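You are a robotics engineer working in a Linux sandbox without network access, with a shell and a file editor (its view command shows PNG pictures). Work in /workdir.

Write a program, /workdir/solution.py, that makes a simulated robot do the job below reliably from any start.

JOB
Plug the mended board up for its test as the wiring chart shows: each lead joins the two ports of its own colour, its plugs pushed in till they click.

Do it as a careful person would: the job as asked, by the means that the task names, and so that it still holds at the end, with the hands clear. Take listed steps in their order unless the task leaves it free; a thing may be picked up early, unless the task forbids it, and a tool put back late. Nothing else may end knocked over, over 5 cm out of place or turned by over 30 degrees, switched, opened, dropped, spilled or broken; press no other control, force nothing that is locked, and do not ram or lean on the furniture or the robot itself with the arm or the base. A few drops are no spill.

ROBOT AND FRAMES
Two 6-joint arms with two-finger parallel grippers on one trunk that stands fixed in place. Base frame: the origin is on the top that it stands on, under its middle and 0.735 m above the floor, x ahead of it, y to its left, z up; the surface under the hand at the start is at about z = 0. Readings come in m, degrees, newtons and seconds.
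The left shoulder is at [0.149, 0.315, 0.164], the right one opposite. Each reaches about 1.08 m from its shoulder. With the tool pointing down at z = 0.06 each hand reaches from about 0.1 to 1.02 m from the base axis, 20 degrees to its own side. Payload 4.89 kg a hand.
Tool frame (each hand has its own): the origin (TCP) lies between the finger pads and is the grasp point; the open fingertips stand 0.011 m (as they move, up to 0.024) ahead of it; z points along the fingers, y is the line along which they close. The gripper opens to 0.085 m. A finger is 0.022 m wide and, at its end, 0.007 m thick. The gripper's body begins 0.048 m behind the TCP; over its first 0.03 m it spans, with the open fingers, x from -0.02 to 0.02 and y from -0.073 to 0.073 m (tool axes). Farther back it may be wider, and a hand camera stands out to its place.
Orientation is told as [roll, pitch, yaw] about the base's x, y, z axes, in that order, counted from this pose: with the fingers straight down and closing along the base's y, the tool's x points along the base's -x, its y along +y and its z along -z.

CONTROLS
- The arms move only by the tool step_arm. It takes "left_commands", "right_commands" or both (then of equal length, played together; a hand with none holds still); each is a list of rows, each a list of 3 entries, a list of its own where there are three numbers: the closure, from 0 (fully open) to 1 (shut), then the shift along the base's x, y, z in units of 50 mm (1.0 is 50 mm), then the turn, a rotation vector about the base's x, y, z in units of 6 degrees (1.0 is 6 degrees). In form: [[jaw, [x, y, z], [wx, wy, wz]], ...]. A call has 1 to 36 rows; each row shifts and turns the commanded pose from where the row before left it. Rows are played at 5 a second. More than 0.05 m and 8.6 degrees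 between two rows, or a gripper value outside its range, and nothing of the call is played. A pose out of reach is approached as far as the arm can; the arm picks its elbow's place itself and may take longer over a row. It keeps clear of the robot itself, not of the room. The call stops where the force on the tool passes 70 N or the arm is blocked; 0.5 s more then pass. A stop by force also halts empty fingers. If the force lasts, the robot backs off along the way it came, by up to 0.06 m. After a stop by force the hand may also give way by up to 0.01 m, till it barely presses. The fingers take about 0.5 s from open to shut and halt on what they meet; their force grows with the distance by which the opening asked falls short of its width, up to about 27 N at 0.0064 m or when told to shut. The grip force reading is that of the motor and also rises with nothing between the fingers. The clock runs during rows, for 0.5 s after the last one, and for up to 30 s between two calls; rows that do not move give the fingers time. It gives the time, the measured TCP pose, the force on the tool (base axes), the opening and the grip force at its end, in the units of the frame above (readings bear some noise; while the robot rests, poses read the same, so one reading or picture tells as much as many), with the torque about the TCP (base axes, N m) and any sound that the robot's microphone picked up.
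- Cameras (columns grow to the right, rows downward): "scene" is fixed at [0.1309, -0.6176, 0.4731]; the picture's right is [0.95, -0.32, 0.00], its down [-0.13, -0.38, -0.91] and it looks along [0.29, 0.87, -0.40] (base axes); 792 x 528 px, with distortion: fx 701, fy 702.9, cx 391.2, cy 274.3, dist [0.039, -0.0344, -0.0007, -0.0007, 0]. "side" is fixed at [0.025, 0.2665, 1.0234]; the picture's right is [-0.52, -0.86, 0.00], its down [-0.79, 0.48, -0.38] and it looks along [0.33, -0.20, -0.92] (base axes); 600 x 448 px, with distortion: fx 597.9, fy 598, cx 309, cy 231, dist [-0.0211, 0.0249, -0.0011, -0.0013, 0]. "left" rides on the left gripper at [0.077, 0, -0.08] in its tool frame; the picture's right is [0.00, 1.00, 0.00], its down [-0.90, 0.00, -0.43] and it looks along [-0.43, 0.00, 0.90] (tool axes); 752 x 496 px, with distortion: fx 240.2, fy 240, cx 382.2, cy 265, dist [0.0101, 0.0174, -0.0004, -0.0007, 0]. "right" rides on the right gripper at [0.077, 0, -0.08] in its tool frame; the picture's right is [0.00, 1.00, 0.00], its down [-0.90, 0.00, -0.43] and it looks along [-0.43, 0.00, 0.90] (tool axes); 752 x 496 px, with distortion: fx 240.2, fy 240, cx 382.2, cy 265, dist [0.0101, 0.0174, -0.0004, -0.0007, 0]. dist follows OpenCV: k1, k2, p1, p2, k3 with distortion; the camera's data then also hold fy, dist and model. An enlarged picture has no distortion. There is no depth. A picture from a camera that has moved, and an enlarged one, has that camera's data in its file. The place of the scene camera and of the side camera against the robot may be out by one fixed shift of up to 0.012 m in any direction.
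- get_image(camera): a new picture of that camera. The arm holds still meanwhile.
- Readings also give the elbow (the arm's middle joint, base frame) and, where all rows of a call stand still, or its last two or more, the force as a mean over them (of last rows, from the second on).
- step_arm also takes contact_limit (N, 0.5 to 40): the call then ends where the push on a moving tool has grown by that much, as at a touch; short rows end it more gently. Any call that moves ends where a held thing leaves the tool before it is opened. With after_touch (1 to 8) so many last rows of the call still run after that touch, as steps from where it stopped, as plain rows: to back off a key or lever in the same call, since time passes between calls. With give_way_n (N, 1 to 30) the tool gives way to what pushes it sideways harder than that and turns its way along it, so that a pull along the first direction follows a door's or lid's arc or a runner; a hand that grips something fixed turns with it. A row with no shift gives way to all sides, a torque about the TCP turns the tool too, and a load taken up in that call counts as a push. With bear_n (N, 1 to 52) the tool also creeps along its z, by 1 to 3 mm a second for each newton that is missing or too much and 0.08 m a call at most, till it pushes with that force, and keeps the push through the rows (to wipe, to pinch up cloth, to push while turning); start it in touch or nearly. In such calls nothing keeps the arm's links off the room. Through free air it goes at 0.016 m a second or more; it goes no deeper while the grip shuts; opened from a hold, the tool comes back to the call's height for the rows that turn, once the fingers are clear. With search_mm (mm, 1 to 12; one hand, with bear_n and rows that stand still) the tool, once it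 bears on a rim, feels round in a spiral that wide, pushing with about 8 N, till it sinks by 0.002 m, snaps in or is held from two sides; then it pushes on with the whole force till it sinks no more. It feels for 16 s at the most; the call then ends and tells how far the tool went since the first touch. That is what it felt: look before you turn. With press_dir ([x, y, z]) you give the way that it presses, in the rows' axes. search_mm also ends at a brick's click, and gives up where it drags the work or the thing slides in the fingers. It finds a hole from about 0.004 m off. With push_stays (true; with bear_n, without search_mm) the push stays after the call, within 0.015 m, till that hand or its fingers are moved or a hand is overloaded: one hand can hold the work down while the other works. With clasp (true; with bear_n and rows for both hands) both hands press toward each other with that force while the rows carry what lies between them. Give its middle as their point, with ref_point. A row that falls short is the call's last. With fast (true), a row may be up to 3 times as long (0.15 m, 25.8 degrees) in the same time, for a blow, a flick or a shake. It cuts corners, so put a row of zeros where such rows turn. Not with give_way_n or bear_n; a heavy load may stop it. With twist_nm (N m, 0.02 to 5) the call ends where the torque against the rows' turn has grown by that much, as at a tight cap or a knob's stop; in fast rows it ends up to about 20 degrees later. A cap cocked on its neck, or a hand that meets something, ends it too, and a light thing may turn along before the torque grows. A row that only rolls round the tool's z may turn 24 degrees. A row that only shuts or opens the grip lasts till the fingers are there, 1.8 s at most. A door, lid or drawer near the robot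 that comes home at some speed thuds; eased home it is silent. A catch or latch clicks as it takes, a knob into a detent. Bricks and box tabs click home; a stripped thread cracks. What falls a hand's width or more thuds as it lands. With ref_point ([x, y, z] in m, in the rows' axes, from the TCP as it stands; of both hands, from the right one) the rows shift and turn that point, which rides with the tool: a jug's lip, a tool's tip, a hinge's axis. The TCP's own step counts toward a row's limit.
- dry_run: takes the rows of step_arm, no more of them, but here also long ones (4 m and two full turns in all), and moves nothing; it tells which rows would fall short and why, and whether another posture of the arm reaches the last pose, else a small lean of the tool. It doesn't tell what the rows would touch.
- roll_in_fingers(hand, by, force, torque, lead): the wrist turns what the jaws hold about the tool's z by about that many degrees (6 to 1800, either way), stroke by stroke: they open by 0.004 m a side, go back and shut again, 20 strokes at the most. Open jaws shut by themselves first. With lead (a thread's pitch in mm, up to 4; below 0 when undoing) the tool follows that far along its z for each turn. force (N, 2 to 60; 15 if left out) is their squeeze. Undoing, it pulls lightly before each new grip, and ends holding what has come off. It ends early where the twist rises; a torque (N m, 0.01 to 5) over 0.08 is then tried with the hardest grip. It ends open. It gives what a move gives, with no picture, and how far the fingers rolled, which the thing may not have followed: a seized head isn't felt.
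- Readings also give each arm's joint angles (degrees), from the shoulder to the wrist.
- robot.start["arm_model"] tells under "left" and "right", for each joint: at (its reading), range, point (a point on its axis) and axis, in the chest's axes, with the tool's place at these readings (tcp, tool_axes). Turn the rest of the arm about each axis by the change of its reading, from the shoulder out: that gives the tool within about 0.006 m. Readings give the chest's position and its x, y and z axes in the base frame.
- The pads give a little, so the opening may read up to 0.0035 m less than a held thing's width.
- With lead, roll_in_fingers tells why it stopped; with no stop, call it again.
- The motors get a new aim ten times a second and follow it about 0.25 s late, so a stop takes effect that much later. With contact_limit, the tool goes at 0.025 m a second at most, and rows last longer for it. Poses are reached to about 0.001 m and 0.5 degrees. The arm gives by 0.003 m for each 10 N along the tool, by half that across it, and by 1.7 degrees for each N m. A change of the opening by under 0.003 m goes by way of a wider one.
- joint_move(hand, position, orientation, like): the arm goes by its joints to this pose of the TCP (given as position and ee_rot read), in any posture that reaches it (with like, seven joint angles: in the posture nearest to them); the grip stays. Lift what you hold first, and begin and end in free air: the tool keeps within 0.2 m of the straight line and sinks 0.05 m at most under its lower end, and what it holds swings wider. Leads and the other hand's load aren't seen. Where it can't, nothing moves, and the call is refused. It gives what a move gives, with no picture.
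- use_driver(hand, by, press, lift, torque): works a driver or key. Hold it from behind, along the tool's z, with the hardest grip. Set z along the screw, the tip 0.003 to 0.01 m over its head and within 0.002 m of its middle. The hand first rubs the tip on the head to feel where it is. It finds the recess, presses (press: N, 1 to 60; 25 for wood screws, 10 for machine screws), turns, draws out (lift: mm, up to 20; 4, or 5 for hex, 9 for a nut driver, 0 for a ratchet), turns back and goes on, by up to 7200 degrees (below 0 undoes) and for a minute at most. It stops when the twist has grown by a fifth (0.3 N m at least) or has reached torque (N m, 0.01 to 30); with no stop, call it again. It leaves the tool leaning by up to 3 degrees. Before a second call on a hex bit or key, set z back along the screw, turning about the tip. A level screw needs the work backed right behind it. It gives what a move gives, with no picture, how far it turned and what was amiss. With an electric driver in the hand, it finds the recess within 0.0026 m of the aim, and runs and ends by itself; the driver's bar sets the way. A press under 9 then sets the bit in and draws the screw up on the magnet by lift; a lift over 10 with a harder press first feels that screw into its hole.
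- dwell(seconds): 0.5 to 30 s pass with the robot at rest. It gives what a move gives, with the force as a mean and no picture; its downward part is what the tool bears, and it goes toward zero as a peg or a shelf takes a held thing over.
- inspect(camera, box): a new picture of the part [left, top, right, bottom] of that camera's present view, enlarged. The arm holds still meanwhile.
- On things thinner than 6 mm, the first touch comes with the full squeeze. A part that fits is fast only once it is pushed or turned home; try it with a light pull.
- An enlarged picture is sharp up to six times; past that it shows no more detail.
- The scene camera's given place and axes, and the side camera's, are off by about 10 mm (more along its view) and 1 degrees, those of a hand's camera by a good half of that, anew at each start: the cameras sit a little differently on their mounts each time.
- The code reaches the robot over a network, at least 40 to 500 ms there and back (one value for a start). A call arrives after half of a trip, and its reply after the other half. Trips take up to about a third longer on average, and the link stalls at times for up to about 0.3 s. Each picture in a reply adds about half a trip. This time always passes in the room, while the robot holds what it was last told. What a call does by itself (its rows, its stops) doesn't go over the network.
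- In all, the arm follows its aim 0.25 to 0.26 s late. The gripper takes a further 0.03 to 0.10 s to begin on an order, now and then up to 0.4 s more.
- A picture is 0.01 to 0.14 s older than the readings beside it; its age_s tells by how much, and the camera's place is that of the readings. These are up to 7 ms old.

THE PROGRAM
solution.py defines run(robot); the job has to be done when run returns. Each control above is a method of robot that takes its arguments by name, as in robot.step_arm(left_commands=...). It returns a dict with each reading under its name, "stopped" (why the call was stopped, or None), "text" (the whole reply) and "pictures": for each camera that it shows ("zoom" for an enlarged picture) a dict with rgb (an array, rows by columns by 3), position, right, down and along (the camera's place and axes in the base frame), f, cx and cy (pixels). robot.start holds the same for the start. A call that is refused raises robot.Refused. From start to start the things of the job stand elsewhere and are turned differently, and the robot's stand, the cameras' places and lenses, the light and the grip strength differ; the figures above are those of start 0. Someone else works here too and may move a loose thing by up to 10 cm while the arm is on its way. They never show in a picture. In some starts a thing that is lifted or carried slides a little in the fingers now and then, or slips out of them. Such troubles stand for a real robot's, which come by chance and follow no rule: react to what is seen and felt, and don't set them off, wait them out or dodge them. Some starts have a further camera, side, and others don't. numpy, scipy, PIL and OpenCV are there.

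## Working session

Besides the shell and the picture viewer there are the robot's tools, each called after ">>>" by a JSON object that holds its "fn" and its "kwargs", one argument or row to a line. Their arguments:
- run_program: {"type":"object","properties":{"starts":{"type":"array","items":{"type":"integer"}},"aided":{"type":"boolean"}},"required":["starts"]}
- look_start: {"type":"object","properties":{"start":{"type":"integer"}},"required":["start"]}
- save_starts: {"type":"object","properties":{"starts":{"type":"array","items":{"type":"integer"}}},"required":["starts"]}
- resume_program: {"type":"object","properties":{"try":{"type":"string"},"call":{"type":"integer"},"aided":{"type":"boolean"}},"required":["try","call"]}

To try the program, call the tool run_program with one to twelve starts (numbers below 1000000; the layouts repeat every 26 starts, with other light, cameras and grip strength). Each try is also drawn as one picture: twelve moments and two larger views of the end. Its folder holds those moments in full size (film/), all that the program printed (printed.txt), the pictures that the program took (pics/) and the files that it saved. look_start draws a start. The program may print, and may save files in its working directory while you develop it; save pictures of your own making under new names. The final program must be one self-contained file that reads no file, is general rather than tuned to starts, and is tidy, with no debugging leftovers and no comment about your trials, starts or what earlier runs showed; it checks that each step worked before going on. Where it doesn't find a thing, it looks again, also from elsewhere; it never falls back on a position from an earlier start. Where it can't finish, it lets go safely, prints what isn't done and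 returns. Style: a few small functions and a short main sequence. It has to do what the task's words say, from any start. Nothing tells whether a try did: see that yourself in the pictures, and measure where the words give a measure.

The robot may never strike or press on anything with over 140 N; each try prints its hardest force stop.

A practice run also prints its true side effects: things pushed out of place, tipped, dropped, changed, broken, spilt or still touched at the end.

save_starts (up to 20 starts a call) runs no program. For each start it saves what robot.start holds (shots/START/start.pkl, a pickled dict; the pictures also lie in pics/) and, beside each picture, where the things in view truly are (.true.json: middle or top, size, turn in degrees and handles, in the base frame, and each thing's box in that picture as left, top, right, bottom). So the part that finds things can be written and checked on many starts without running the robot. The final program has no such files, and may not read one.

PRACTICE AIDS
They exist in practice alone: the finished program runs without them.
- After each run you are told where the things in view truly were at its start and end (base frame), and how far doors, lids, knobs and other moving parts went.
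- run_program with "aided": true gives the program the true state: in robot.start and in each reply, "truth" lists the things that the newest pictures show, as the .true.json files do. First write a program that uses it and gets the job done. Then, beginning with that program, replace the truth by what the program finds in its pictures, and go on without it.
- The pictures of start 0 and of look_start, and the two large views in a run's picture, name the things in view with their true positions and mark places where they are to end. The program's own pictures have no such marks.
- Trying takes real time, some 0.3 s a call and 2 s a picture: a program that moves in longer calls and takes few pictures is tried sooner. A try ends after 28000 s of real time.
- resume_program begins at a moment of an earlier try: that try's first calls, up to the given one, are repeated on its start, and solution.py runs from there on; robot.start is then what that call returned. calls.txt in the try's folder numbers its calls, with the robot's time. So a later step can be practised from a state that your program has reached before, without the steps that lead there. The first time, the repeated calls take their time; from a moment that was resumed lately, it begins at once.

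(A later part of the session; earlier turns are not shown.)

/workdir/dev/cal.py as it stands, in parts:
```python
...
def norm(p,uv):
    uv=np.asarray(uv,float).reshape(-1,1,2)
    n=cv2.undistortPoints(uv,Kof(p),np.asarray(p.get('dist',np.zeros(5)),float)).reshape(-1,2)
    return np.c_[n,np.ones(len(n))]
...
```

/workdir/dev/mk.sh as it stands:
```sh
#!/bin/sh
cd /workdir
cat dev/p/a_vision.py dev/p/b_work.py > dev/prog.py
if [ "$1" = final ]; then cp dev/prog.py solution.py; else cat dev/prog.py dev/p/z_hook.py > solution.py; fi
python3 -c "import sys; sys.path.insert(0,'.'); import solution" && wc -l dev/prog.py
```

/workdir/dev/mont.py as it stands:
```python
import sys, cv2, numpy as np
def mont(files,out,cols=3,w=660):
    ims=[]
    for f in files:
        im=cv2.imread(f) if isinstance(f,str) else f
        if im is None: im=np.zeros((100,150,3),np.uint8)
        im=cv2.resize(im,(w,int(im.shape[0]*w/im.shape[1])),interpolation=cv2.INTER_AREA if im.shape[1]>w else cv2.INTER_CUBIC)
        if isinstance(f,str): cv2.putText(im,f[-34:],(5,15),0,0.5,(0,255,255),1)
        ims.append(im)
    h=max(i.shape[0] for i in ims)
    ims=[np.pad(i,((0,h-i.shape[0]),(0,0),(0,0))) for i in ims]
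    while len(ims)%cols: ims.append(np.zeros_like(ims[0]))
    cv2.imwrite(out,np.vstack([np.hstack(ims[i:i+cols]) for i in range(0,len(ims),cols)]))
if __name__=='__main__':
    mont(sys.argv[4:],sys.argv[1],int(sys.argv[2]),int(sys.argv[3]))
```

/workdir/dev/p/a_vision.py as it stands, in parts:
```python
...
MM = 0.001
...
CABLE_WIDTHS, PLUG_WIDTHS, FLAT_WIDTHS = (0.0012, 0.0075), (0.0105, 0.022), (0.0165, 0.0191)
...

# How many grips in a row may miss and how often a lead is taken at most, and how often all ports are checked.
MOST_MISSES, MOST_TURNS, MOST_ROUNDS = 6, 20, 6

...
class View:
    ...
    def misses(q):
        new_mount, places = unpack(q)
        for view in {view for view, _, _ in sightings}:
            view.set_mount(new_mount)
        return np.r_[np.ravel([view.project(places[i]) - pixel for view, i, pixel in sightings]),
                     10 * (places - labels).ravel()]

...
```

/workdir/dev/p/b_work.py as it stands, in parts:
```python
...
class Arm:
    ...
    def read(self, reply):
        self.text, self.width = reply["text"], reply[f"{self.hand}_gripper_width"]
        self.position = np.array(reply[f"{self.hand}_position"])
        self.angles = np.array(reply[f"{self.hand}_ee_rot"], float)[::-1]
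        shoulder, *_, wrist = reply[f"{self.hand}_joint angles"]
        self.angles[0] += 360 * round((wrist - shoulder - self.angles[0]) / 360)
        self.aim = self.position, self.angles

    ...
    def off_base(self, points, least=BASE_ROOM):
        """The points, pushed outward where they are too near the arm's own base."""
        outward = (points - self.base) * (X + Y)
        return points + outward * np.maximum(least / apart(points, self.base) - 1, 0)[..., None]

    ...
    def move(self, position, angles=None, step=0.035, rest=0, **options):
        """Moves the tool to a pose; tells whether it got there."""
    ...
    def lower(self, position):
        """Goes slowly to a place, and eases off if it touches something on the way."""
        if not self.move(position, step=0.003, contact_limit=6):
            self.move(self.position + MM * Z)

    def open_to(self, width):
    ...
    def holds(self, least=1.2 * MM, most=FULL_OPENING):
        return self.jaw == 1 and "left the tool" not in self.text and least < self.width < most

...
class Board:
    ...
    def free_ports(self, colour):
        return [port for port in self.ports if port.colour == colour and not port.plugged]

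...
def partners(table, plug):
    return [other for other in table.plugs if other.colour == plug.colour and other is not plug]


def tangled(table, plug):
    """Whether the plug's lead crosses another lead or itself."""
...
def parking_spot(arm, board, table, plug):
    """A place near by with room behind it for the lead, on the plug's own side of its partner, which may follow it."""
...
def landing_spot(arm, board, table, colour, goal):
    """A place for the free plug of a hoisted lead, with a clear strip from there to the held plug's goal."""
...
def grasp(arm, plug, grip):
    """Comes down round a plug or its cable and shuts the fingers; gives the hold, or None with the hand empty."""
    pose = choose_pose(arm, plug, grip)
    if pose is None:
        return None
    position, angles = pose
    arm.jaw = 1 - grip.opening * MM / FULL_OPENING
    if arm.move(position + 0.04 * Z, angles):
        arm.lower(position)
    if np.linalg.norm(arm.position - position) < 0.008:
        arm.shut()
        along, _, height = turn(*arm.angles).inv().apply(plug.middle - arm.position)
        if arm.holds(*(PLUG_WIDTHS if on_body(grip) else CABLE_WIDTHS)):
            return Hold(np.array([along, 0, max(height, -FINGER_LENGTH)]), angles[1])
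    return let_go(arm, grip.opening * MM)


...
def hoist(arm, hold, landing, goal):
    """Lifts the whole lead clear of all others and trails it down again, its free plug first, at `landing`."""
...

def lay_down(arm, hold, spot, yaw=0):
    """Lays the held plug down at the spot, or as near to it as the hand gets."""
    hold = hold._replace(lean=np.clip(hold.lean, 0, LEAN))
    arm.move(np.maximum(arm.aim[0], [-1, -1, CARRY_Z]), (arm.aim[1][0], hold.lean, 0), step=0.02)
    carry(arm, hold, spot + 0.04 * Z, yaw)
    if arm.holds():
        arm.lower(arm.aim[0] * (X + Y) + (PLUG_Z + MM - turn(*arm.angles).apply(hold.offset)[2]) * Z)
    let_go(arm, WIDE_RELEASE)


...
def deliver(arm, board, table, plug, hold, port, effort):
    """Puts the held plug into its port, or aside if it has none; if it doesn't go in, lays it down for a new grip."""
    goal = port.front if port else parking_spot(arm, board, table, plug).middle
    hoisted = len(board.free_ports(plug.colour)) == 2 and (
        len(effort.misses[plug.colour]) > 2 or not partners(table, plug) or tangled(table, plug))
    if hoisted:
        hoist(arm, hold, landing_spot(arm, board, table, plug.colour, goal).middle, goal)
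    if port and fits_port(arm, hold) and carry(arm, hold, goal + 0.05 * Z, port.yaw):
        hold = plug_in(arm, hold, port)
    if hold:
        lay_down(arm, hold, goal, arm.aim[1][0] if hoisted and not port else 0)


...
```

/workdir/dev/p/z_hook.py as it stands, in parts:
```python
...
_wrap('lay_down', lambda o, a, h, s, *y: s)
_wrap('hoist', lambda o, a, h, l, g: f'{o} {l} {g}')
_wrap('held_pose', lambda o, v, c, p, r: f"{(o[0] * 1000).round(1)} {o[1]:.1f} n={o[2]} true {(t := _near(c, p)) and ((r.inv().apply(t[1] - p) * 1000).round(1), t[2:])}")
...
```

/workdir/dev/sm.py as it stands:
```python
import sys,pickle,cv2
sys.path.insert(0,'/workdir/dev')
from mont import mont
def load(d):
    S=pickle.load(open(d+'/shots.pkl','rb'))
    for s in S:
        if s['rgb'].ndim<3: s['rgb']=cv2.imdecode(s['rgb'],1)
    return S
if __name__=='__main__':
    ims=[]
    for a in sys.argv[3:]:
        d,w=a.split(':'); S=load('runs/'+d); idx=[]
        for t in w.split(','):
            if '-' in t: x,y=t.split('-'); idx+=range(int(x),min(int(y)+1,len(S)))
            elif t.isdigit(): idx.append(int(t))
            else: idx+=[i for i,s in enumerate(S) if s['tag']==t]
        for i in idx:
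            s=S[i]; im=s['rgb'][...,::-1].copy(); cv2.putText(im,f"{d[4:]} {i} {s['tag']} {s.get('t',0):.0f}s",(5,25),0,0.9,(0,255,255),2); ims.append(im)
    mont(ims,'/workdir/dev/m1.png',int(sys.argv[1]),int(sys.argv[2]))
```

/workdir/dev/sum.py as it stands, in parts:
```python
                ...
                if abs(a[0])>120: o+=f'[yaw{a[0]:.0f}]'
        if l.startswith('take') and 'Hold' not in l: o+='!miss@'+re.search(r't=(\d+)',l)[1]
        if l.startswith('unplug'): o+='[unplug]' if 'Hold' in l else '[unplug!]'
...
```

View /workdir/dev/m1.png

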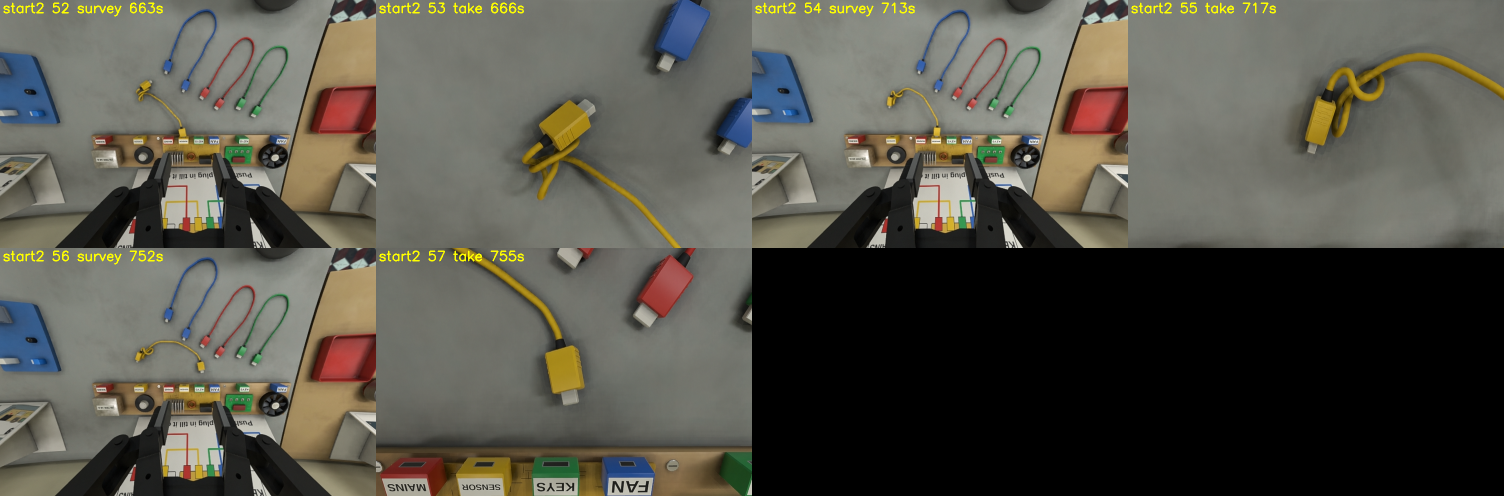

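```bash
cd /workdir && python3 - <<'EOF'
p='dev/p/b_work.py'; s=open(p).read()
def rep(a,b):
    global s
    assert s.count(a)==1,a
    s=s.replace(a,b)
rep('''        self.position = np.array(reply[f"{self.hand}_position"])
''','''        self.position, self.force = np.array(reply[f"{self.hand}_position"]), reply[f"{self.hand}_contact_force"]
''')
rep('''        if not self.move(position, step=0.003, contact_limit=6):
            self.move(self.position + MM * Z)
''','''        if not self.move(position, step=0.003, contact_limit=6) or self.force[2] > 1.8:
            self.move(self.position + 2 * MM * Z)
''')
rep("if np.linalg.norm(arm.position - position) < 0.008:","if np.linalg.norm(arm.position - position) < 0.007:")
rep('''def lay_down(''','''def flex(arm, board, colour, angles):
    """Bends a lead in the air over its ports, and back: a kink in it can keep its free plug from lying flat."""
    over = arm.off_base(np.mean([port.front for port in board.ports if port.colour == colour], 0)) + 0.24 * Z
    for pose in ((0, 0, 0), angles, (0, 0, 0)):
        arm.move(over, pose, step=0.02)


def lay_down(''')
rep('''    goal = port.front if port else parking_spot(arm, board, table, plug).middle
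    hoisted = len(board.free_ports(plug.colour)) == 2 and (
        len(effort.misses[plug.colour]) > 2 or not partners(table, plug) or tangled(table, plug))
    if hoisted:
        hoist(arm, hold, landing_spot(arm, board, table, plug.colour, goal).middle, goal)
''','''    loose, tries = len(board.free_ports(plug.colour)) == 2, len(effort.misses[plug.colour])
    on_side = arm.holds(*PLUG_WIDTHS) and not arm.holds(*FLAT_WIDTHS)
    goal = port.front if port and not (loose and on_side) else parking_spot(arm, board, table, plug).middle
    hoisted = loose and (tries > 2 or not partners(table, plug) or tangled(table, plug))
    if hoisted:
        hoist(arm, hold, landing_spot(arm, board, table, plug.colour, goal).middle, goal)
    elif port and on_side and not loose and tries > 1:
        flex(arm, board, plug.colour, FLEXES[tries % len(FLEXES)])
''')
open(p,'w').write(s)
p='dev/p/a_vision.py'; s=open(p).read()
rep('''# How many grips in a row may miss''','''# How the hand turns (yaw, pitch, roll) to work a kink out of a lead, another way each time.
FLEXES = [(0, 60, 0), (-235, 0, 0), (0, 60, 0), (235, 0, 0)]

# How many grips in a row may miss''')
rep("MOST_MISSES, MOST_TURNS, MOST_ROUNDS = 6, 20, 6","MOST_MISSES, MOST_TURNS, MOST_ROUNDS = 6, 24, 6")
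open(p,'w').write(s)
EOF
sed -i "s|^_wrap('hoist'|_wrap('flex', lambda o, a, b, c, w: f'{w}')\n_wrap('hoist'|" dev/p/z_hook.py
sed -i "s|if l.startswith('roll_over'):.*|if l.startswith('flex'): o+='~flex'|" dev/sum.py
sed -i "s|if l.startswith('take') and 'Hold' not in l:|if l.startswith('    mv') and not l.count('stopped') and l.split()[3]=='3' and 0: pass\n        if l.startswith('take') and 'Hold' not in l:|" dev/sum.py
dev/mk.sh; python3 dev/sum.py 030 031 | grep -E '\^' | cut -c1-330
```

```text
851 dev/prog.py
030_start108  b Y. Y. R. R(-5,0,27). G!!FORCE!stop!miss@227 G(-3,0,34)[lean25]!miss@259 G!pop^. None++++ None None None R(-5,0,27)!miss@366 R(-3,0,34)[lean25] R!miss@409 R(-10,0,34)[lean25]!miss@445 R!miss@476 R!miss@488 R!pop[unplug]^. R[yaw-158]<n10,p-7> G(-5,4,27)[yaw-212]<n8,p22>!fail@606!stop G(-3,0,34)[lean25]<n10,p-23> B.
030_start111  b b(-3,0,27)!stop^!stop Y^. Y. r R. R. g G. G. B!miss@451 B(-3,0,34)[lean25]!miss@487 B(-10,0,34)[yaw-140]!stop!reach!miss@503 B!reach[nopose]!miss@510 B(-3,0,34)!miss@552 B(-10,0,27)[lean25]^!stop B[yaw-158]^. B(-5,0,27)<n9,p7>++++++++
030_start113  b b^!stop r Y. Y. R. R. G. G. B. B.++++++++
030_start115  b b^ r Y^. Y. R. R. G. G. B<n10,p14> B.++++++++
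031_start118  b^ Y. Y. r!stop R. R. G. G<n10,p-10> B<n10,p6> B.++++++++
031_start120  b Y. Y. R^. R. g[lean25] G. G. B. B.++++++++
031_start124  b^ Y. Y. R^. R[yaw-138]. g[lean25] G. G. B. B.++++++++
031_start125  b b^!stop Y. Y. r(-5,4,34) R^. R[yaw-133]. g[lean25]!stop G. G. B. B.++++++++
```

```bash
cd /workdir && cat dev/sv.py | head -30; python3 dev/sv.py 4 400 030_start111:0-125 030_start113:0-125 030_start115:0-125 031_start125:0-125
```

```text
# top-down crops of the survey pictures of a run:  sv.py run first last cols width
import sys,pickle,cv2; sys.path.insert(0,'/workdir/dev')
from prog import *
from sm import load
from mont import mont
ims=[]
for a in sys.argv[3:]:
    d,w=a.split(':'); S=load('runs/'+d); P=pickle.load(open('runs/'+d+'/ports.pkl','rb')); c=np.mean([p[1] for p in P],0); t0,t1=map(float,w.split('-')); last=-9
    for i,s in enumerate(S):
        if s['tag']=='survey' and t0<=s['t']<=t1 and i!=last+1:
            top=View(s,s['mount']).from_above(np.array([c[0]-.33,c[1]-.32]),(380,640),0.01)[::-1,::-1,::-1].astype(np.uint8).copy()
            cv2.putText(top,f"{d[4:]} {i} {s['t']:.0f}s",(5,370),0,0.8,(0,255,255),2); ims.append(top)
        if s['tag']=='survey': last=i
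mont(ims,'/workdir/dev/m1.png',int(sys.argv[1]),int(sys.argv[2]))
```

View /workdir/dev/m1.png

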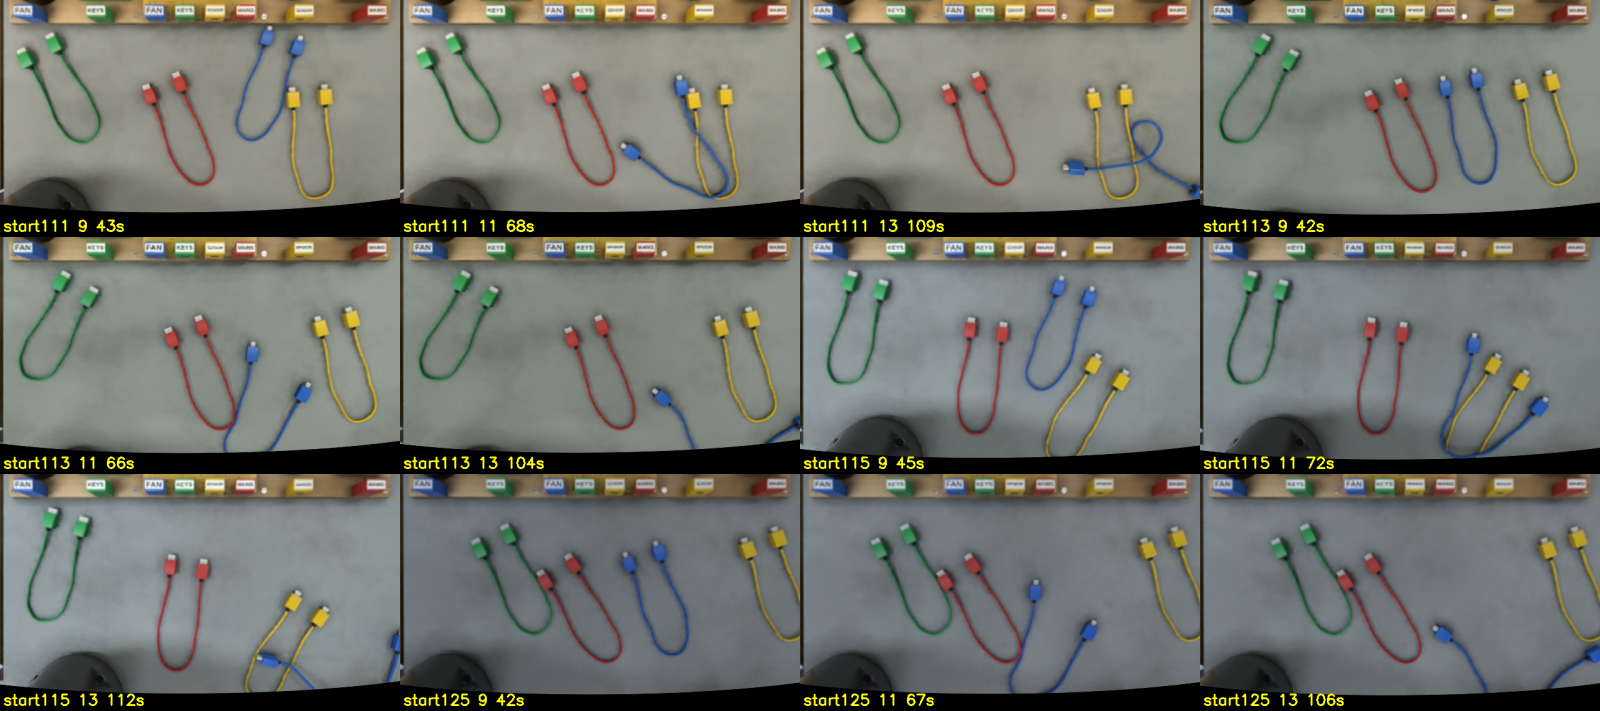

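>>> {"fn": "run_program", "kwargs": {
  "starts": [163,189,215,241,267,167,193,219,245,271]
}}

```text
start 163: the program ran to its end; ended at 680 s after 380 calls; force stops 0; side effects: none; picture: runs/039_start163/film.png
truly, at the start (base frame, m): blue lead middle [0.267, 0.067, 0.003]; blue plug middle [0.368, 0.062, 0.006], turned -108.0 degrees; blue plug middle [0.352, 0.013, 0.006], turned -108.0 degrees; green lead middle [0.259, 0.382, 0.003]; green plug middle [0.333, 0.451, 0.006], turned -62.0 degrees; green plug middle [0.357, 0.404, 0.006], turned -62.0 degrees; yellow lead middle [0.174, -0.015, 0.003]; yellow plug middle [0.269, 0.019, 0.006], turned -85.0 degrees; yellow plug middle [0.273, -0.032, 0.006], turned -85.0 degrees; red lead middle [0.193, 0.19, 0.003]; red plug middle [0.274, 0.251, 0.006], turned -68.0 degrees; red plug middle [0.294, 0.203, 0.006], turned -68.0 degrees; red scrap tray middle [0.32, 0.595, 0.014], turned -90.0 degrees; new copper stator middle [0.41, 0.715, 0.019], turned -90.0 degrees; wiring chart middle [0.593, 0.17, 0.133], turned -90.0 degrees; burnt stator middle [0.235, 0.715, 0.019], turned -90.0 degrees
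truly, at the end (base frame, m): blue lead middle [0.306, 0.336, 0.029]; blue plug middle [0.379, 0.236, 0.032], turned -91.0 degrees; blue plug middle [0.379, 0.425, 0.032], turned -90.0 degrees; green lead middle [0.286, 0.256, 0.016]; green plug middle [0.379, 0.32, 0.032], turned -90.0 degrees; green plug middle [0.379, 0.192, 0.032], turned -90.0 degrees; yellow lead middle [0.286, 0.085, 0.015]; yellow plug middle [0.379, 0.148, 0.032], turned -90.0 degrees; yellow plug middle [0.379, 0.02, 0.032], turned -90.0 degrees; red lead middle [0.306, 0.01, 0.03]; red plug middle [0.379, -0.085, 0.032], turned -90.0 degrees; red plug middle [0.379, 0.104, 0.032], turned -90.0 degrees; wiring chart middle [0.593, 0.17, 0.133], turned -90.0 degrees; white block capacitor middle [0.325, -0.32, 0.018], turned -90.0 degrees; power board leaflet middle [0.549, -0.49, 0.133], turned -90.0 degrees; blue relay middle [0.325, -0.25, 0.014], turned -90.0 degrees
All four leads are plugged in.

start 189: the program ran to its end; ended at 639 s after 322 calls; force stops 0; side effects: none; picture: runs/039_start189/film.png
truly, at the start (base frame, m): blue lead middle [0.267, 0.067, 0.003]; blue plug middle [0.368, 0.062, 0.006], turned -108.0 degrees; blue plug middle [0.352, 0.013, 0.006], turned -108.0 degrees; green lead middle [0.259, 0.382, 0.003]; green plug middle [0.333, 0.451, 0.006], turned -62.0 degrees; green plug middle [0.357, 0.404, 0.006], turned -62.0 degrees; yellow lead middle [0.174, -0.015, 0.003]; yellow plug middle [0.269, 0.019, 0.006], turned -85.0 degrees; yellow plug middle [0.273, -0.032, 0.006], turned -85.0 degrees; red lead middle [0.193, 0.19, 0.003]; red plug middle [0.274, 0.251, 0.006], turned -68.0 degrees; red plug middle [0.294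, 0.203, 0.006], turned -68.0 degrees; wiring chart middle [0.593, 0.17, 0.133], turned -90.0 degrees; red scrap tray middle [0.32, 0.595, 0.014], turned -90.0 degrees; new copper stator middle [0.41, 0.715, 0.019], turned -90.0 degrees; burnt stator middle [0.235, 0.715, 0.019], turned -90.0 degrees
truly, at the end (base frame, m): blue lead middle [0.317, 0.344, 0.022]; blue plug middle [0.379, 0.425, 0.032], turned -90.0 degrees; blue plug middle [0.379, 0.236, 0.033], turned -90.0 degrees; green lead middle [0.286, 0.256, 0.017]; green plug middle [0.379, 0.32, 0.032], turned -90.0 degrees; green plug middle [0.379, 0.192, 0.032], turned -90.0 degrees; yellow lead middle [0.286, 0.084, 0.015]; yellow plug middle [0.379, 0.148, 0.032], turned -90.0 degrees; yellow plug middle [0.379, 0.02, 0.032], turned -91.0 degrees; red lead middle [0.306, 0.01, 0.029]; red plug middle [0.379, -0.085, 0.032], turned -90.0 degrees; red plug middle [0.379, 0.104, 0.032], turned -90.0 degrees; wiring chart middle [0.593, 0.17, 0.133], turned -90.0 degrees; power board leaflet middle [0.549, -0.49, 0.133], turned -90.0 degrees; white block capacitor middle [0.325, -0.32, 0.018], turned -90.0 degrees; finned heat sink middle [0.215, -0.305, 0.02], turned -90.0 degrees
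All four leads are plugged in.

start 215: the program ran to its end; ended at 450 s after 258 calls; force stops 0; side effects: none; picture: runs/039_start215/film.png
truly, at the start (base frame, m): blue lead middle [0.267, 0.067, 0.003]; blue plug middle [0.368, 0.062, 0.006], turned -108.0 degrees; blue plug middle [0.352, 0.013, 0.006], turned -108.0 degrees; green lead middle [0.258, 0.382, 0.003]; green plug middle [0.333, 0.451, 0.006], turned -62.0 degrees; green plug middle [0.357, 0.405, 0.006], turned -62.0 degrees; yellow lead middle [0.174, -0.015, 0.003]; yellow plug middle [0.269, 0.02, 0.006], turned -85.0 degrees; yellow plug middle [0.273, -0.032, 0.006], turned -85.0 degrees; red lead middle [0.193, 0.19, 0.003]; red plug middle [0.274, 0.251, 0.006], turned -68.0 degrees; red plug middle [0.294, 0.203, 0.006], turned -68.0 degrees; red scrap tray middle [0.32, 0.595, 0.014], turned -90.0 degrees; wiring chart middle [0.593, 0.17, 0.133], turned -90.0 degrees; new copper stator middle [0.41, 0.715, 0.019], turned -90.0 degrees; burnt stator middle [0.235, 0.715, 0.019], turned -90.0 degrees
truly, at the end (base frame, m): blue lead middle [0.349, 0.309, 0.028]; blue plug middle [0.379, 0.425, 0.032], turned -90.0 degrees; blue plug middle [0.379, 0.236, 0.032], turned -91.0 degrees; green lead middle [0.286, 0.256, 0.017]; green plug middle [0.379, 0.32, 0.032], turned -90.0 degrees; green plug middle [0.379, 0.192, 0.032], turned -90.0 degrees; yellow lead middle [0.286, 0.087, 0.015]; yellow plug middle [0.379, 0.148, 0.032], turned -90.0 degrees; yellow plug middle [0.379, 0.02, 0.032], turned -90.0 degrees; red lead middle [0.309, 0.01, 0.026]; red plug middle [0.379, -0.085, 0.032], turned -90.0 degrees; red plug middle [0.379, 0.104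, 0.032], turned -89.0 degrees; wiring chart middle [0.593, 0.17, 0.133], turned -90.0 degrees; white block capacitor middle [0.325, -0.32, 0.018], turned -90.0 degrees; power board leaflet middle [0.549, -0.49, 0.133], turned -90.0 degrees; finned heat sink middle [0.215, -0.305, 0.02], turned -90.0 degrees
All four leads are plugged in.

start 241: the program ran to its end; ended at 14 s after 10 calls; force stops 0; side effects: none; picture: runs/039_start241/film.png
truly, at the start (base frame, m): blue lead middle [0.267, 0.067, 0.003]; blue plug middle [0.368, 0.062, 0.006], turned -108.0 degrees; blue plug middle [0.352, 0.013, 0.006], turned -108.0 degrees; green lead middle [0.259, 0.382, 0.003]; green plug middle [0.333, 0.451, 0.006], turned -62.0 degrees; green plug middle [0.357, 0.404, 0.006], turned -62.0 degrees; yellow lead middle [0.174, -0.015, 0.003]; yellow plug middle [0.269, 0.019, 0.006], turned -85.0 degrees; yellow plug middle [0.273, -0.032, 0.006], turned -85.0 degrees; red lead middle [0.193, 0.19, 0.003]; red plug middle [0.274, 0.251, 0.006], turned -68.0 degrees; red plug middle [0.294, 0.203, 0.006], turned -68.0 degrees; red scrap tray middle [0.32, 0.595, 0.014], turned -90.0 degrees; new copper stator middle [0.41, 0.715, 0.019], turned -90.0 degrees; wiring chart middle [0.593, 0.17, 0.133], turned -90.0 degrees; burnt stator middle [0.235, 0.715, 0.019], turned -90.0 degrees
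truly, at the end (base frame, m): blue lead middle [0.267, 0.067, 0.003]; blue plug middle [0.368, 0.062, 0.006], turned -108.0 degrees; blue plug middle [0.352, 0.013, 0.006], turned -108.0 degrees; green lead middle [0.259, 0.382, 0.003]; green plug middle [0.333, 0.451, 0.006], turned -62.0 degrees; green plug middle [0.357, 0.404, 0.006], turned -62.0 degrees; yellow lead middle [0.174, -0.015, 0.003]; yellow plug middle [0.269, 0.019, 0.006], turned -85.0 degrees; yellow plug middle [0.273, -0.032, 0.006], turned -85.0 degrees; red lead middle [0.193, 0.19, 0.003]; red plug middle [0.274, 0.251, 0.006], turned -68.0 degrees; red plug middle [0.294, 0.203, 0.006], turned -68.0 degrees; wiring chart middle [0.593, 0.17, 0.133], turned -90.0 degrees; power board leaflet middle [0.549, -0.49, 0.133], turned -90.0 degrees; white block capacitor middle [0.325, -0.32, 0.018], turned -90.0 degrees; finned heat sink middle [0.215, -0.305, 0.02], turned -90.0 degrees
The ports weren't found.
Not done: these leads aren't plugged in at both ends: yellow, red, green, blue.

start 267: the program ran to its end; ended at 586 s after 382 calls; force stops 0; side effects: none; picture: runs/039_start267/film.png
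truly, at the start (base frame, m): blue lead middle [0.267, 0.067, 0.003]; blue plug middle [0.368, 0.062, 0.006], turned -108.0 degrees; blue plug middle [0.352, 0.013, 0.006], turned -108.0 degrees; green lead middle [0.259, 0.382, 0.003]; green plug middle [0.333, 0.451, 0.006], turned -62.0 degrees; green plug middle [0.357, 0.404, 0.006], turned -62.0 degrees; yellow lead middle [0.174, -0.015, 0.003]; yellow plug middle [0.269, 0.019, 0.006], turned -85.0 degrees; yellow plug middle [0.273, -0.032, 0.006], turned -85.0 degrees; red lead middle [0.193, 0.19, 0.003]; red plug middle [0.274, 0.251, 0.006], turned -68.0 degrees; red plug middle [0.294, 0.203, 0.006], turned -68.0 degrees; red scrap tray middle [0.32, 0.595, 0.014], turned -90.0 degrees; new copper stator middle [0.41, 0.715, 0.019], turned -90.0 degrees; wiring chart middle [0.593, 0.17, 0.133], turned -90.0 degrees; burnt stator middle [0.235, 0.715, 0.019], turned -90.0 degrees
truly, at the end (base frame, m): blue lead middle [0.306, 0.335, 0.03]; blue plug middle [0.379, 0.236, 0.032], turned -90.0 degrees; blue plug middle [0.379, 0.425, 0.032], turned -90.0 degrees; green lead middle [0.286, 0.256, 0.016]; green plug middle [0.379, 0.32, 0.032], turned -90.0 degrees; green plug middle [0.379, 0.192, 0.032], turned -90.0 degrees; yellow lead middle [0.286, 0.085, 0.015]; yellow plug middle [0.379, 0.148, 0.032], turned -90.0 degrees; yellow plug middle [0.379, 0.02, 0.032], turned -90.0 degrees; red lead middle [0.306, 0.01, 0.03]; red plug middle [0.379, -0.085, 0.032], turned -90.0 degrees; red plug middle [0.379, 0.104, 0.032], turned -89.0 degrees; wiring chart middle [0.593, 0.17, 0.133], turned -90.0 degrees; power board leaflet middle [0.549, -0.49, 0.133], turned -90.0 degrees; white block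 capacitor middle [0.325, -0.32, 0.018], turned -90.0 degrees; finned heat sink middle [0.215, -0.305, 0.02], turned -90.0 degrees
All four leads are plugged in.

start 167: the program ran to its end; ended at 474 s after 228 calls; force stops 0; side effects: none; picture: runs/039_start167/film.png
truly, at the start (base frame, m): blue lead middle [0.247, 0.133, 0.003]; blue plug middle [0.347, 0.125, 0.006], turned -109.0 degrees; blue plug middle [0.33, 0.076, 0.006], turned -109.0 degrees; green lead middle [0.254, 0.462, 0.003]; green plug middle [0.355, 0.461, 0.006], turned -106.0 degrees; green plug middle [0.341, 0.411, 0.006], turned -106.0 degrees; yellow lead middle [0.125, 0.096, 0.003]; yellow plug middle [0.223, 0.07, 0.006], turned -120.0 degrees; yellow plug middle [0.196, 0.025, 0.006], turned -120.0 degrees; red lead middle [0.179, 0.255, 0.003]; red plug middle [0.28, 0.267, 0.006], turned -98.0 degrees; red plug middle [0.273, 0.216, 0.006], turned -98.0 degrees; wiring chart middle [0.596, 0.247, 0.133], turned -90.0 degrees; blue relay middle [0.325, -0.2, 0.014], turned -90.0 degrees; red scrap tray middle [0.32, 0.645, 0.014], turned -90.0 degrees; round buzzer middle [0.27, -0.2, 0.011], turned -90.0 degrees
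truly, at the end (base frame, m): blue lead middle [0.304, 0.381, 0.029]; blue plug middle [0.379, 0.286, 0.032], turned -90.0 degrees; blue plug middle [0.379, 0.475, 0.032], turned -90.0 degrees; green lead middle [0.286, 0.306, 0.016]; green plug middle [0.379, 0.37, 0.032], turned -90.0 degrees; green plug middle [0.379, 0.242, 0.032], turned -90.0 degrees; yellow lead middle [0.287, 0.135, 0.015]; yellow plug middle [0.379, 0.198, 0.032], turned -90.0 degrees; yellow plug middle [0.379, 0.07, 0.032], turned -90.0 degrees; red lead middle [0.306, 0.06, 0.029]; red plug middle [0.379, -0.035, 0.032], turned -90.0 degrees; red plug middle [0.379, 0.154, 0.032], turned -90.0 degrees; wiring chart middle [0.596, 0.247, 0.133], turned -90.0 degrees; power board leaflet middle [0.549, -0.44, 0.133], turned -90.0 degrees; white block capacitor middle [0.325, -0.27, 0.018], turned -90.0 degrees; finned heat sink middle [0.215, -0.255, 0.02], turned -90.0 degrees
All four leads are plugged in.

start 193: the program ran to its end; ended at 1319 s after 700 calls; force stops 0; side effects: none; picture: runs/039_start193/film.png
truly, at the start (base frame, m): blue lead middle [0.247, 0.133, 0.003]; blue plug middle [0.347, 0.125, 0.006], turned -109.0 degrees; blue plug middle [0.33, 0.076, 0.006], turned -109.0 degrees; green lead middle [0.254, 0.462, 0.003]; green plug middle [0.355, 0.461, 0.006], turned -106.0 degrees; green plug middle [0.341, 0.411, 0.006], turned -106.0 degrees; yellow lead middle [0.125, 0.096, 0.003]; yellow plug middle [0.223, 0.07, 0.006], turned -120.0 degrees; yellow plug middle [0.196, 0.025, 0.006], turned -120.0 degrees; red lead middle [0.179, 0.255, 0.003]; red plug middle [0.28, 0.267, 0.006], turned -98.0 degrees; red plug middle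 [0.273, 0.216, 0.006], turned -98.0 degrees; wiring chart middle [0.596, 0.247, 0.133], turned -90.0 degrees; red scrap tray middle [0.32, 0.645, 0.014], turned -90.0 degrees; blue relay middle [0.325, -0.2, 0.014], turned -90.0 degrees; new copper stator middle [0.41, 0.765, 0.019], turned -90.0 degrees
truly, at the end (base frame, m): blue lead middle [0.255, 0.199, 0.016]; blue plug middle [0.379, 0.286, 0.032], turned 90.0 degrees; blue plug middle [0.128, 0.157, 0.011], turned -149.0 degrees; green lead middle [0.286, 0.306, 0.016]; green plug middle [0.379, 0.37, 0.032], turned -90.0 degrees; green plug middle [0.379, 0.242, 0.032], turned -90.0 degrees; yellow lead middle [0.286, 0.136, 0.017]; yellow plug middle [0.379, 0.198, 0.032], turned -90.0 degrees; yellow plug middle [0.379, 0.07, 0.032], turned -90.0 degrees; red lead middle [0.306, 0.06, 0.029]; red plug middle [0.379, -0.035, 0.032], turned -90.0 degrees; red plug middle [0.379, 0.154, 0.032], turned -90.0 degrees; wiring chart middle [0.596, 0.247, 0.133], turned -90.0 degrees; power board leaflet middle [0.549, -0.44, 0.133], turned -90.0 degrees; white block capacitor middle [0.325, -0.27, 0.018], turned -90.0 degrees; finned heat sink middle [0.215, -0.255, 0.02], turned -90.0 degrees
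Not done: these leads aren't plugged in at both ends: blue.

start 219: the program ran to its end; ended at 422 s after 228 calls; force stops 0; side effects: none; picture: runs/039_start219/film.png
truly, at the start (base frame, m): blue lead middle [0.247, 0.133, 0.003]; blue plug middle [0.347, 0.125, 0.006], turned -109.0 degrees; blue plug middle [0.33, 0.076, 0.006], turned -109.0 degrees; green lead middle [0.254, 0.462, 0.003]; green plug middle [0.355, 0.461, 0.006], turned -106.0 degrees; green plug middle [0.341, 0.411, 0.006], turned -106.0 degrees; yellow lead middle [0.125, 0.096, 0.003]; yellow plug middle [0.223, 0.07, 0.006], turned -120.0 degrees; yellow plug middle [0.196, 0.025, 0.006], turned -120.0 degrees; red lead middle [0.179, 0.255, 0.003]; red plug middle [0.28, 0.267, 0.006], turned -98.0 degrees; red plug middle [0.272, 0.216, 0.006], turned -98.0 degrees; wiring chart middle [0.596, 0.247, 0.133], turned -90.0 degrees; red scrap tray middle [0.32, 0.645, 0.014], turned -90.0 degrees; new copper stator middle [0.41, 0.765, 0.019], turned -90.0 degrees; blue relay middle [0.325, -0.2, 0.014], turned -90.0 degrees
truly, at the end (base frame, m): blue lead middle [0.304, 0.381, 0.028]; blue plug middle [0.379, 0.286, 0.032], turned -90.0 degrees; blue plug middle [0.379, 0.475, 0.032], turned -90.0 degrees; green lead middle [0.286, 0.306, 0.015]; green plug middle [0.379, 0.37, 0.032], turned -90.0 degrees; green plug middle [0.379, 0.242, 0.032], turned -90.0 degrees; yellow lead middle [0.287, 0.135, 0.015]; yellow plug middle [0.379, 0.198, 0.032], turned -90.0 degrees; yellow plug middle [0.379, 0.07, 0.032], turned -90.0 degrees; red lead middle [0.306, 0.06, 0.029]; red plug middle [0.379, -0.035, 0.032], turned -90.0 degrees; red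 plug middle [0.379, 0.154, 0.032], turned -90.0 degrees; wiring chart middle [0.596, 0.247, 0.133], turned -90.0 degrees; power board leaflet middle [0.549, -0.44, 0.133], turned -90.0 degrees; white block capacitor middle [0.325, -0.27, 0.018], turned -90.0 degrees; finned heat sink middle [0.215, -0.255, 0.02], turned -90.0 degrees
All four leads are plugged in.

start 245: the program ran to its end; ended at 494 s after 252 calls; force stops 0; side effects: none; picture: runs/039_start245/film.png
truly, at the start (base frame, m): blue lead middle [0.247, 0.133, 0.003]; blue plug middle [0.347, 0.125, 0.006], turned -109.0 degrees; blue plug middle [0.33, 0.076, 0.006], turned -109.0 degrees; green lead middle [0.254, 0.462, 0.003]; green plug middle [0.355, 0.461, 0.006], turned -106.0 degrees; green plug middle [0.341, 0.411, 0.006], turned -106.0 degrees; yellow lead middle [0.125, 0.096, 0.003]; yellow plug middle [0.223, 0.07, 0.006], turned -120.0 degrees; yellow plug middle [0.196, 0.025, 0.006], turned -120.0 degrees; red lead middle [0.179, 0.255, 0.003]; red plug middle [0.28, 0.267, 0.006], turned -98.0 degrees; red plug middle [0.273, 0.216, 0.006], turned -98.0 degrees; wiring chart middle [0.596, 0.247, 0.133], turned -90.0 degrees; blue relay middle [0.325, -0.2, 0.014], turned -90.0 degrees; new copper stator middle [0.41, 0.765, 0.019], turned -90.0 degrees; red scrap tray middle [0.32, 0.645, 0.014], turned -90.0 degrees
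truly, at the end (base frame, m): blue lead middle [0.306, 0.381, 0.027]; blue plug middle [0.379, 0.286, 0.032], turned -90.0 degrees; blue plug middle [0.379, 0.475, 0.032], turned -90.0 degrees; green lead middle [0.287, 0.307, 0.015]; green plug middle [0.379, 0.37, 0.032], turned -90.0 degrees; green plug middle [0.379, 0.242, 0.032], turned -90.0 degrees; yellow lead middle [0.287, 0.136, 0.015]; yellow plug middle [0.379, 0.198, 0.032], turned -90.0 degrees; yellow plug middle [0.379, 0.07, 0.032], turned -90.0 degrees; red lead middle [0.306, 0.06, 0.03]; red plug middle [0.379, -0.035, 0.032], turned -90.0 degrees; red plug middle [0.379, 0.154, 0.032], turned -90.0 degrees; wiring chart middle [0.596, 0.247, 0.133], turned -90.0 degrees; power board leaflet middle [0.549, -0.44, 0.133], turned -90.0 degrees; white block capacitor middle [0.325, -0.27, 0.018], turned -90.0 degrees; finned heat sink middle [0.215, -0.255, 0.02], turned -90.0 degrees
All four leads are plugged in.

start 271: the program ran to its end; ended at 439 s after 246 calls; force stops 0; side effects: none; picture: runs/039_start271/film.png
truly, at the start (base frame, m): blue lead middle [0.247, 0.133, 0.003]; blue plug middle [0.347, 0.125, 0.006], turned -109.0 degrees; blue plug middle [0.33, 0.076, 0.006], turned -109.0 degrees; green lead middle [0.254, 0.462, 0.003]; green plug middle [0.355, 0.461, 0.006], turned -106.0 degrees; green plug middle [0.341, 0.411, 0.006], turned -106.0 degrees; yellow lead middle [0.125, 0.096, 0.003]; yellow plug middle [0.223, 0.07, 0.006], turned -120.0 degrees; yellow plug middle [0.196, 0.025, 0.006], turned -120.0 degrees; red lead middle [0.179, 0.255, 0.003]; red plug middle [0.28, 0.267, 0.006], turned -98.0 degrees; red plug middle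 [0.273, 0.216, 0.006], turned -98.0 degrees; red scrap tray middle [0.32, 0.645, 0.014], turned -90.0 degrees; new copper stator middle [0.41, 0.765, 0.019], turned -90.0 degrees; wiring chart middle [0.596, 0.247, 0.133], turned -90.0 degrees; burnt stator middle [0.235, 0.765, 0.019], turned -90.0 degrees
truly, at the end (base frame, m): blue lead middle [0.304, 0.38, 0.03]; blue plug middle [0.379, 0.286, 0.032], turned -90.0 degrees; blue plug middle [0.379, 0.475, 0.032], turned -90.0 degrees; green lead middle [0.286, 0.306, 0.016]; green plug middle [0.379, 0.37, 0.032], turned -90.0 degrees; green plug middle [0.379, 0.242, 0.032], turned -90.0 degrees; yellow lead middle [0.286, 0.135, 0.016]; yellow plug middle [0.379, 0.198, 0.033], turned -90.0 degrees; yellow plug middle [0.379, 0.07, 0.033], turned -90.0 degrees; red lead middle [0.305, 0.06, 0.03]; red plug middle [0.379, -0.035, 0.032], turned -90.0 degrees; red plug middle [0.379, 0.154, 0.032], turned -90.0 degrees; wiring chart middle [0.596, 0.247, 0.133], turned -90.0 degrees; power board leaflet middle [0.549, -0.44, 0.133], turned -90.0 degrees; white block capacitor middle [0.325, -0.27, 0.018], turned -90.0 degrees; finned heat sink middle [0.215, -0.255, 0.02], turned -90.0 degrees
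All four leads are plugged in.
```

```bash
cd /workdir && python3 dev/sum.py 039 | cut -c1-700; python3 dev/sm.py 2 752 039_start241:0-3
```

```text
039_start163  b b^!stop Y^. Y. r R. R. g G. G. B B(-3,0,34)[lean25] B!reach!miss@511 B!miss@528 B^ B(-3,0,34)[lean25]!stop^<n9,p-26> B.++++++++
039_start167  b b^ r Y^. Y. R. R. G. G. B<n10,p13> B.++++++++
039_start189  b b(-3,0,27)!stop!miss@90 b(-3,0,27)[lean25]!stop^ Y^. Y. r R. R. g G. G. B B(-3,0,34)[lean25]^!stop B(-10,0,34)^ B[lean25]^<n9,p-26> B[yaw-166].++++++++
039_start193  b b(-42,0,20)!stop^ r Y^<n8,p-24>!fail@169 Y(-3,0,34)[lean25]<n9,p-23> Y. R. R. G. G. B. B B(-32,0,20)[lean25] B(-3,0,34)!reach~flex B(-10,0,34)[lean25]~flex B!reach~flex B(-3,0,34)[lean25]~flex B!pop[unplug]^. B B(-3,0,34)[lean25]~flex B(-10,0,34)!reach~flex B[lean25]~flex B(-3,0,34)!reach~flex B(-10,0,34)[lean25]~flex B!pop[unplug]^. B[yaw125] B(-3,0,34)[lean25]~flex!stop B(-10,0,34)!reach~flex B[lean25]~flex!stop B(-3,0,34)!reach~flex B(-10,0,34)[lean25]~flex B!pop[unplug]^. NONE+++++++ None NONE+++++++ None NONE+++++++ None NONE+++++++ None NONE+++++++ None NONE+++++++ None
039_start215  b b(-3,0,27)!stop!miss@79 b(-3,4,27)[lean25]^ Y^. Y. r R. R. g G. G. B[yaw-216]. B(-3,0,27)[yaw-133]!stop.++++++++
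039_start219  b b^ r Y^. Y. R. R. G. G. B<n8,p15> B.++++++++
039_start241 
039_start245  b b(-42,0,20)!stop^ r Y^. Y. R. R. G. G. B<n5,p24>!fail@377 B(-3,0,34)[lean25]^<n9,p-13> B.++++++++
039_start267  b b(-3,0,27)!stop!miss@74 b(-3,4,27)[lean25]!DROP^! b(-3,0,34)!stop^ Y^. Y. r R. R. g G. G. B B(-3,0,34)[lean25] B!reach[nopose]!miss@429 B!reach(-3,0,34)[nopose]!miss@438 B(-10,0,34)^!stop B[lean25]^<n10,p-24> B[yaw-124].++++++++
039_start271  b!stop b(-42,0,20)!stop^ r!stop Y^. Y. R. R. G. G. B B(-3,0,34)[lean25]. B.++++++++
```

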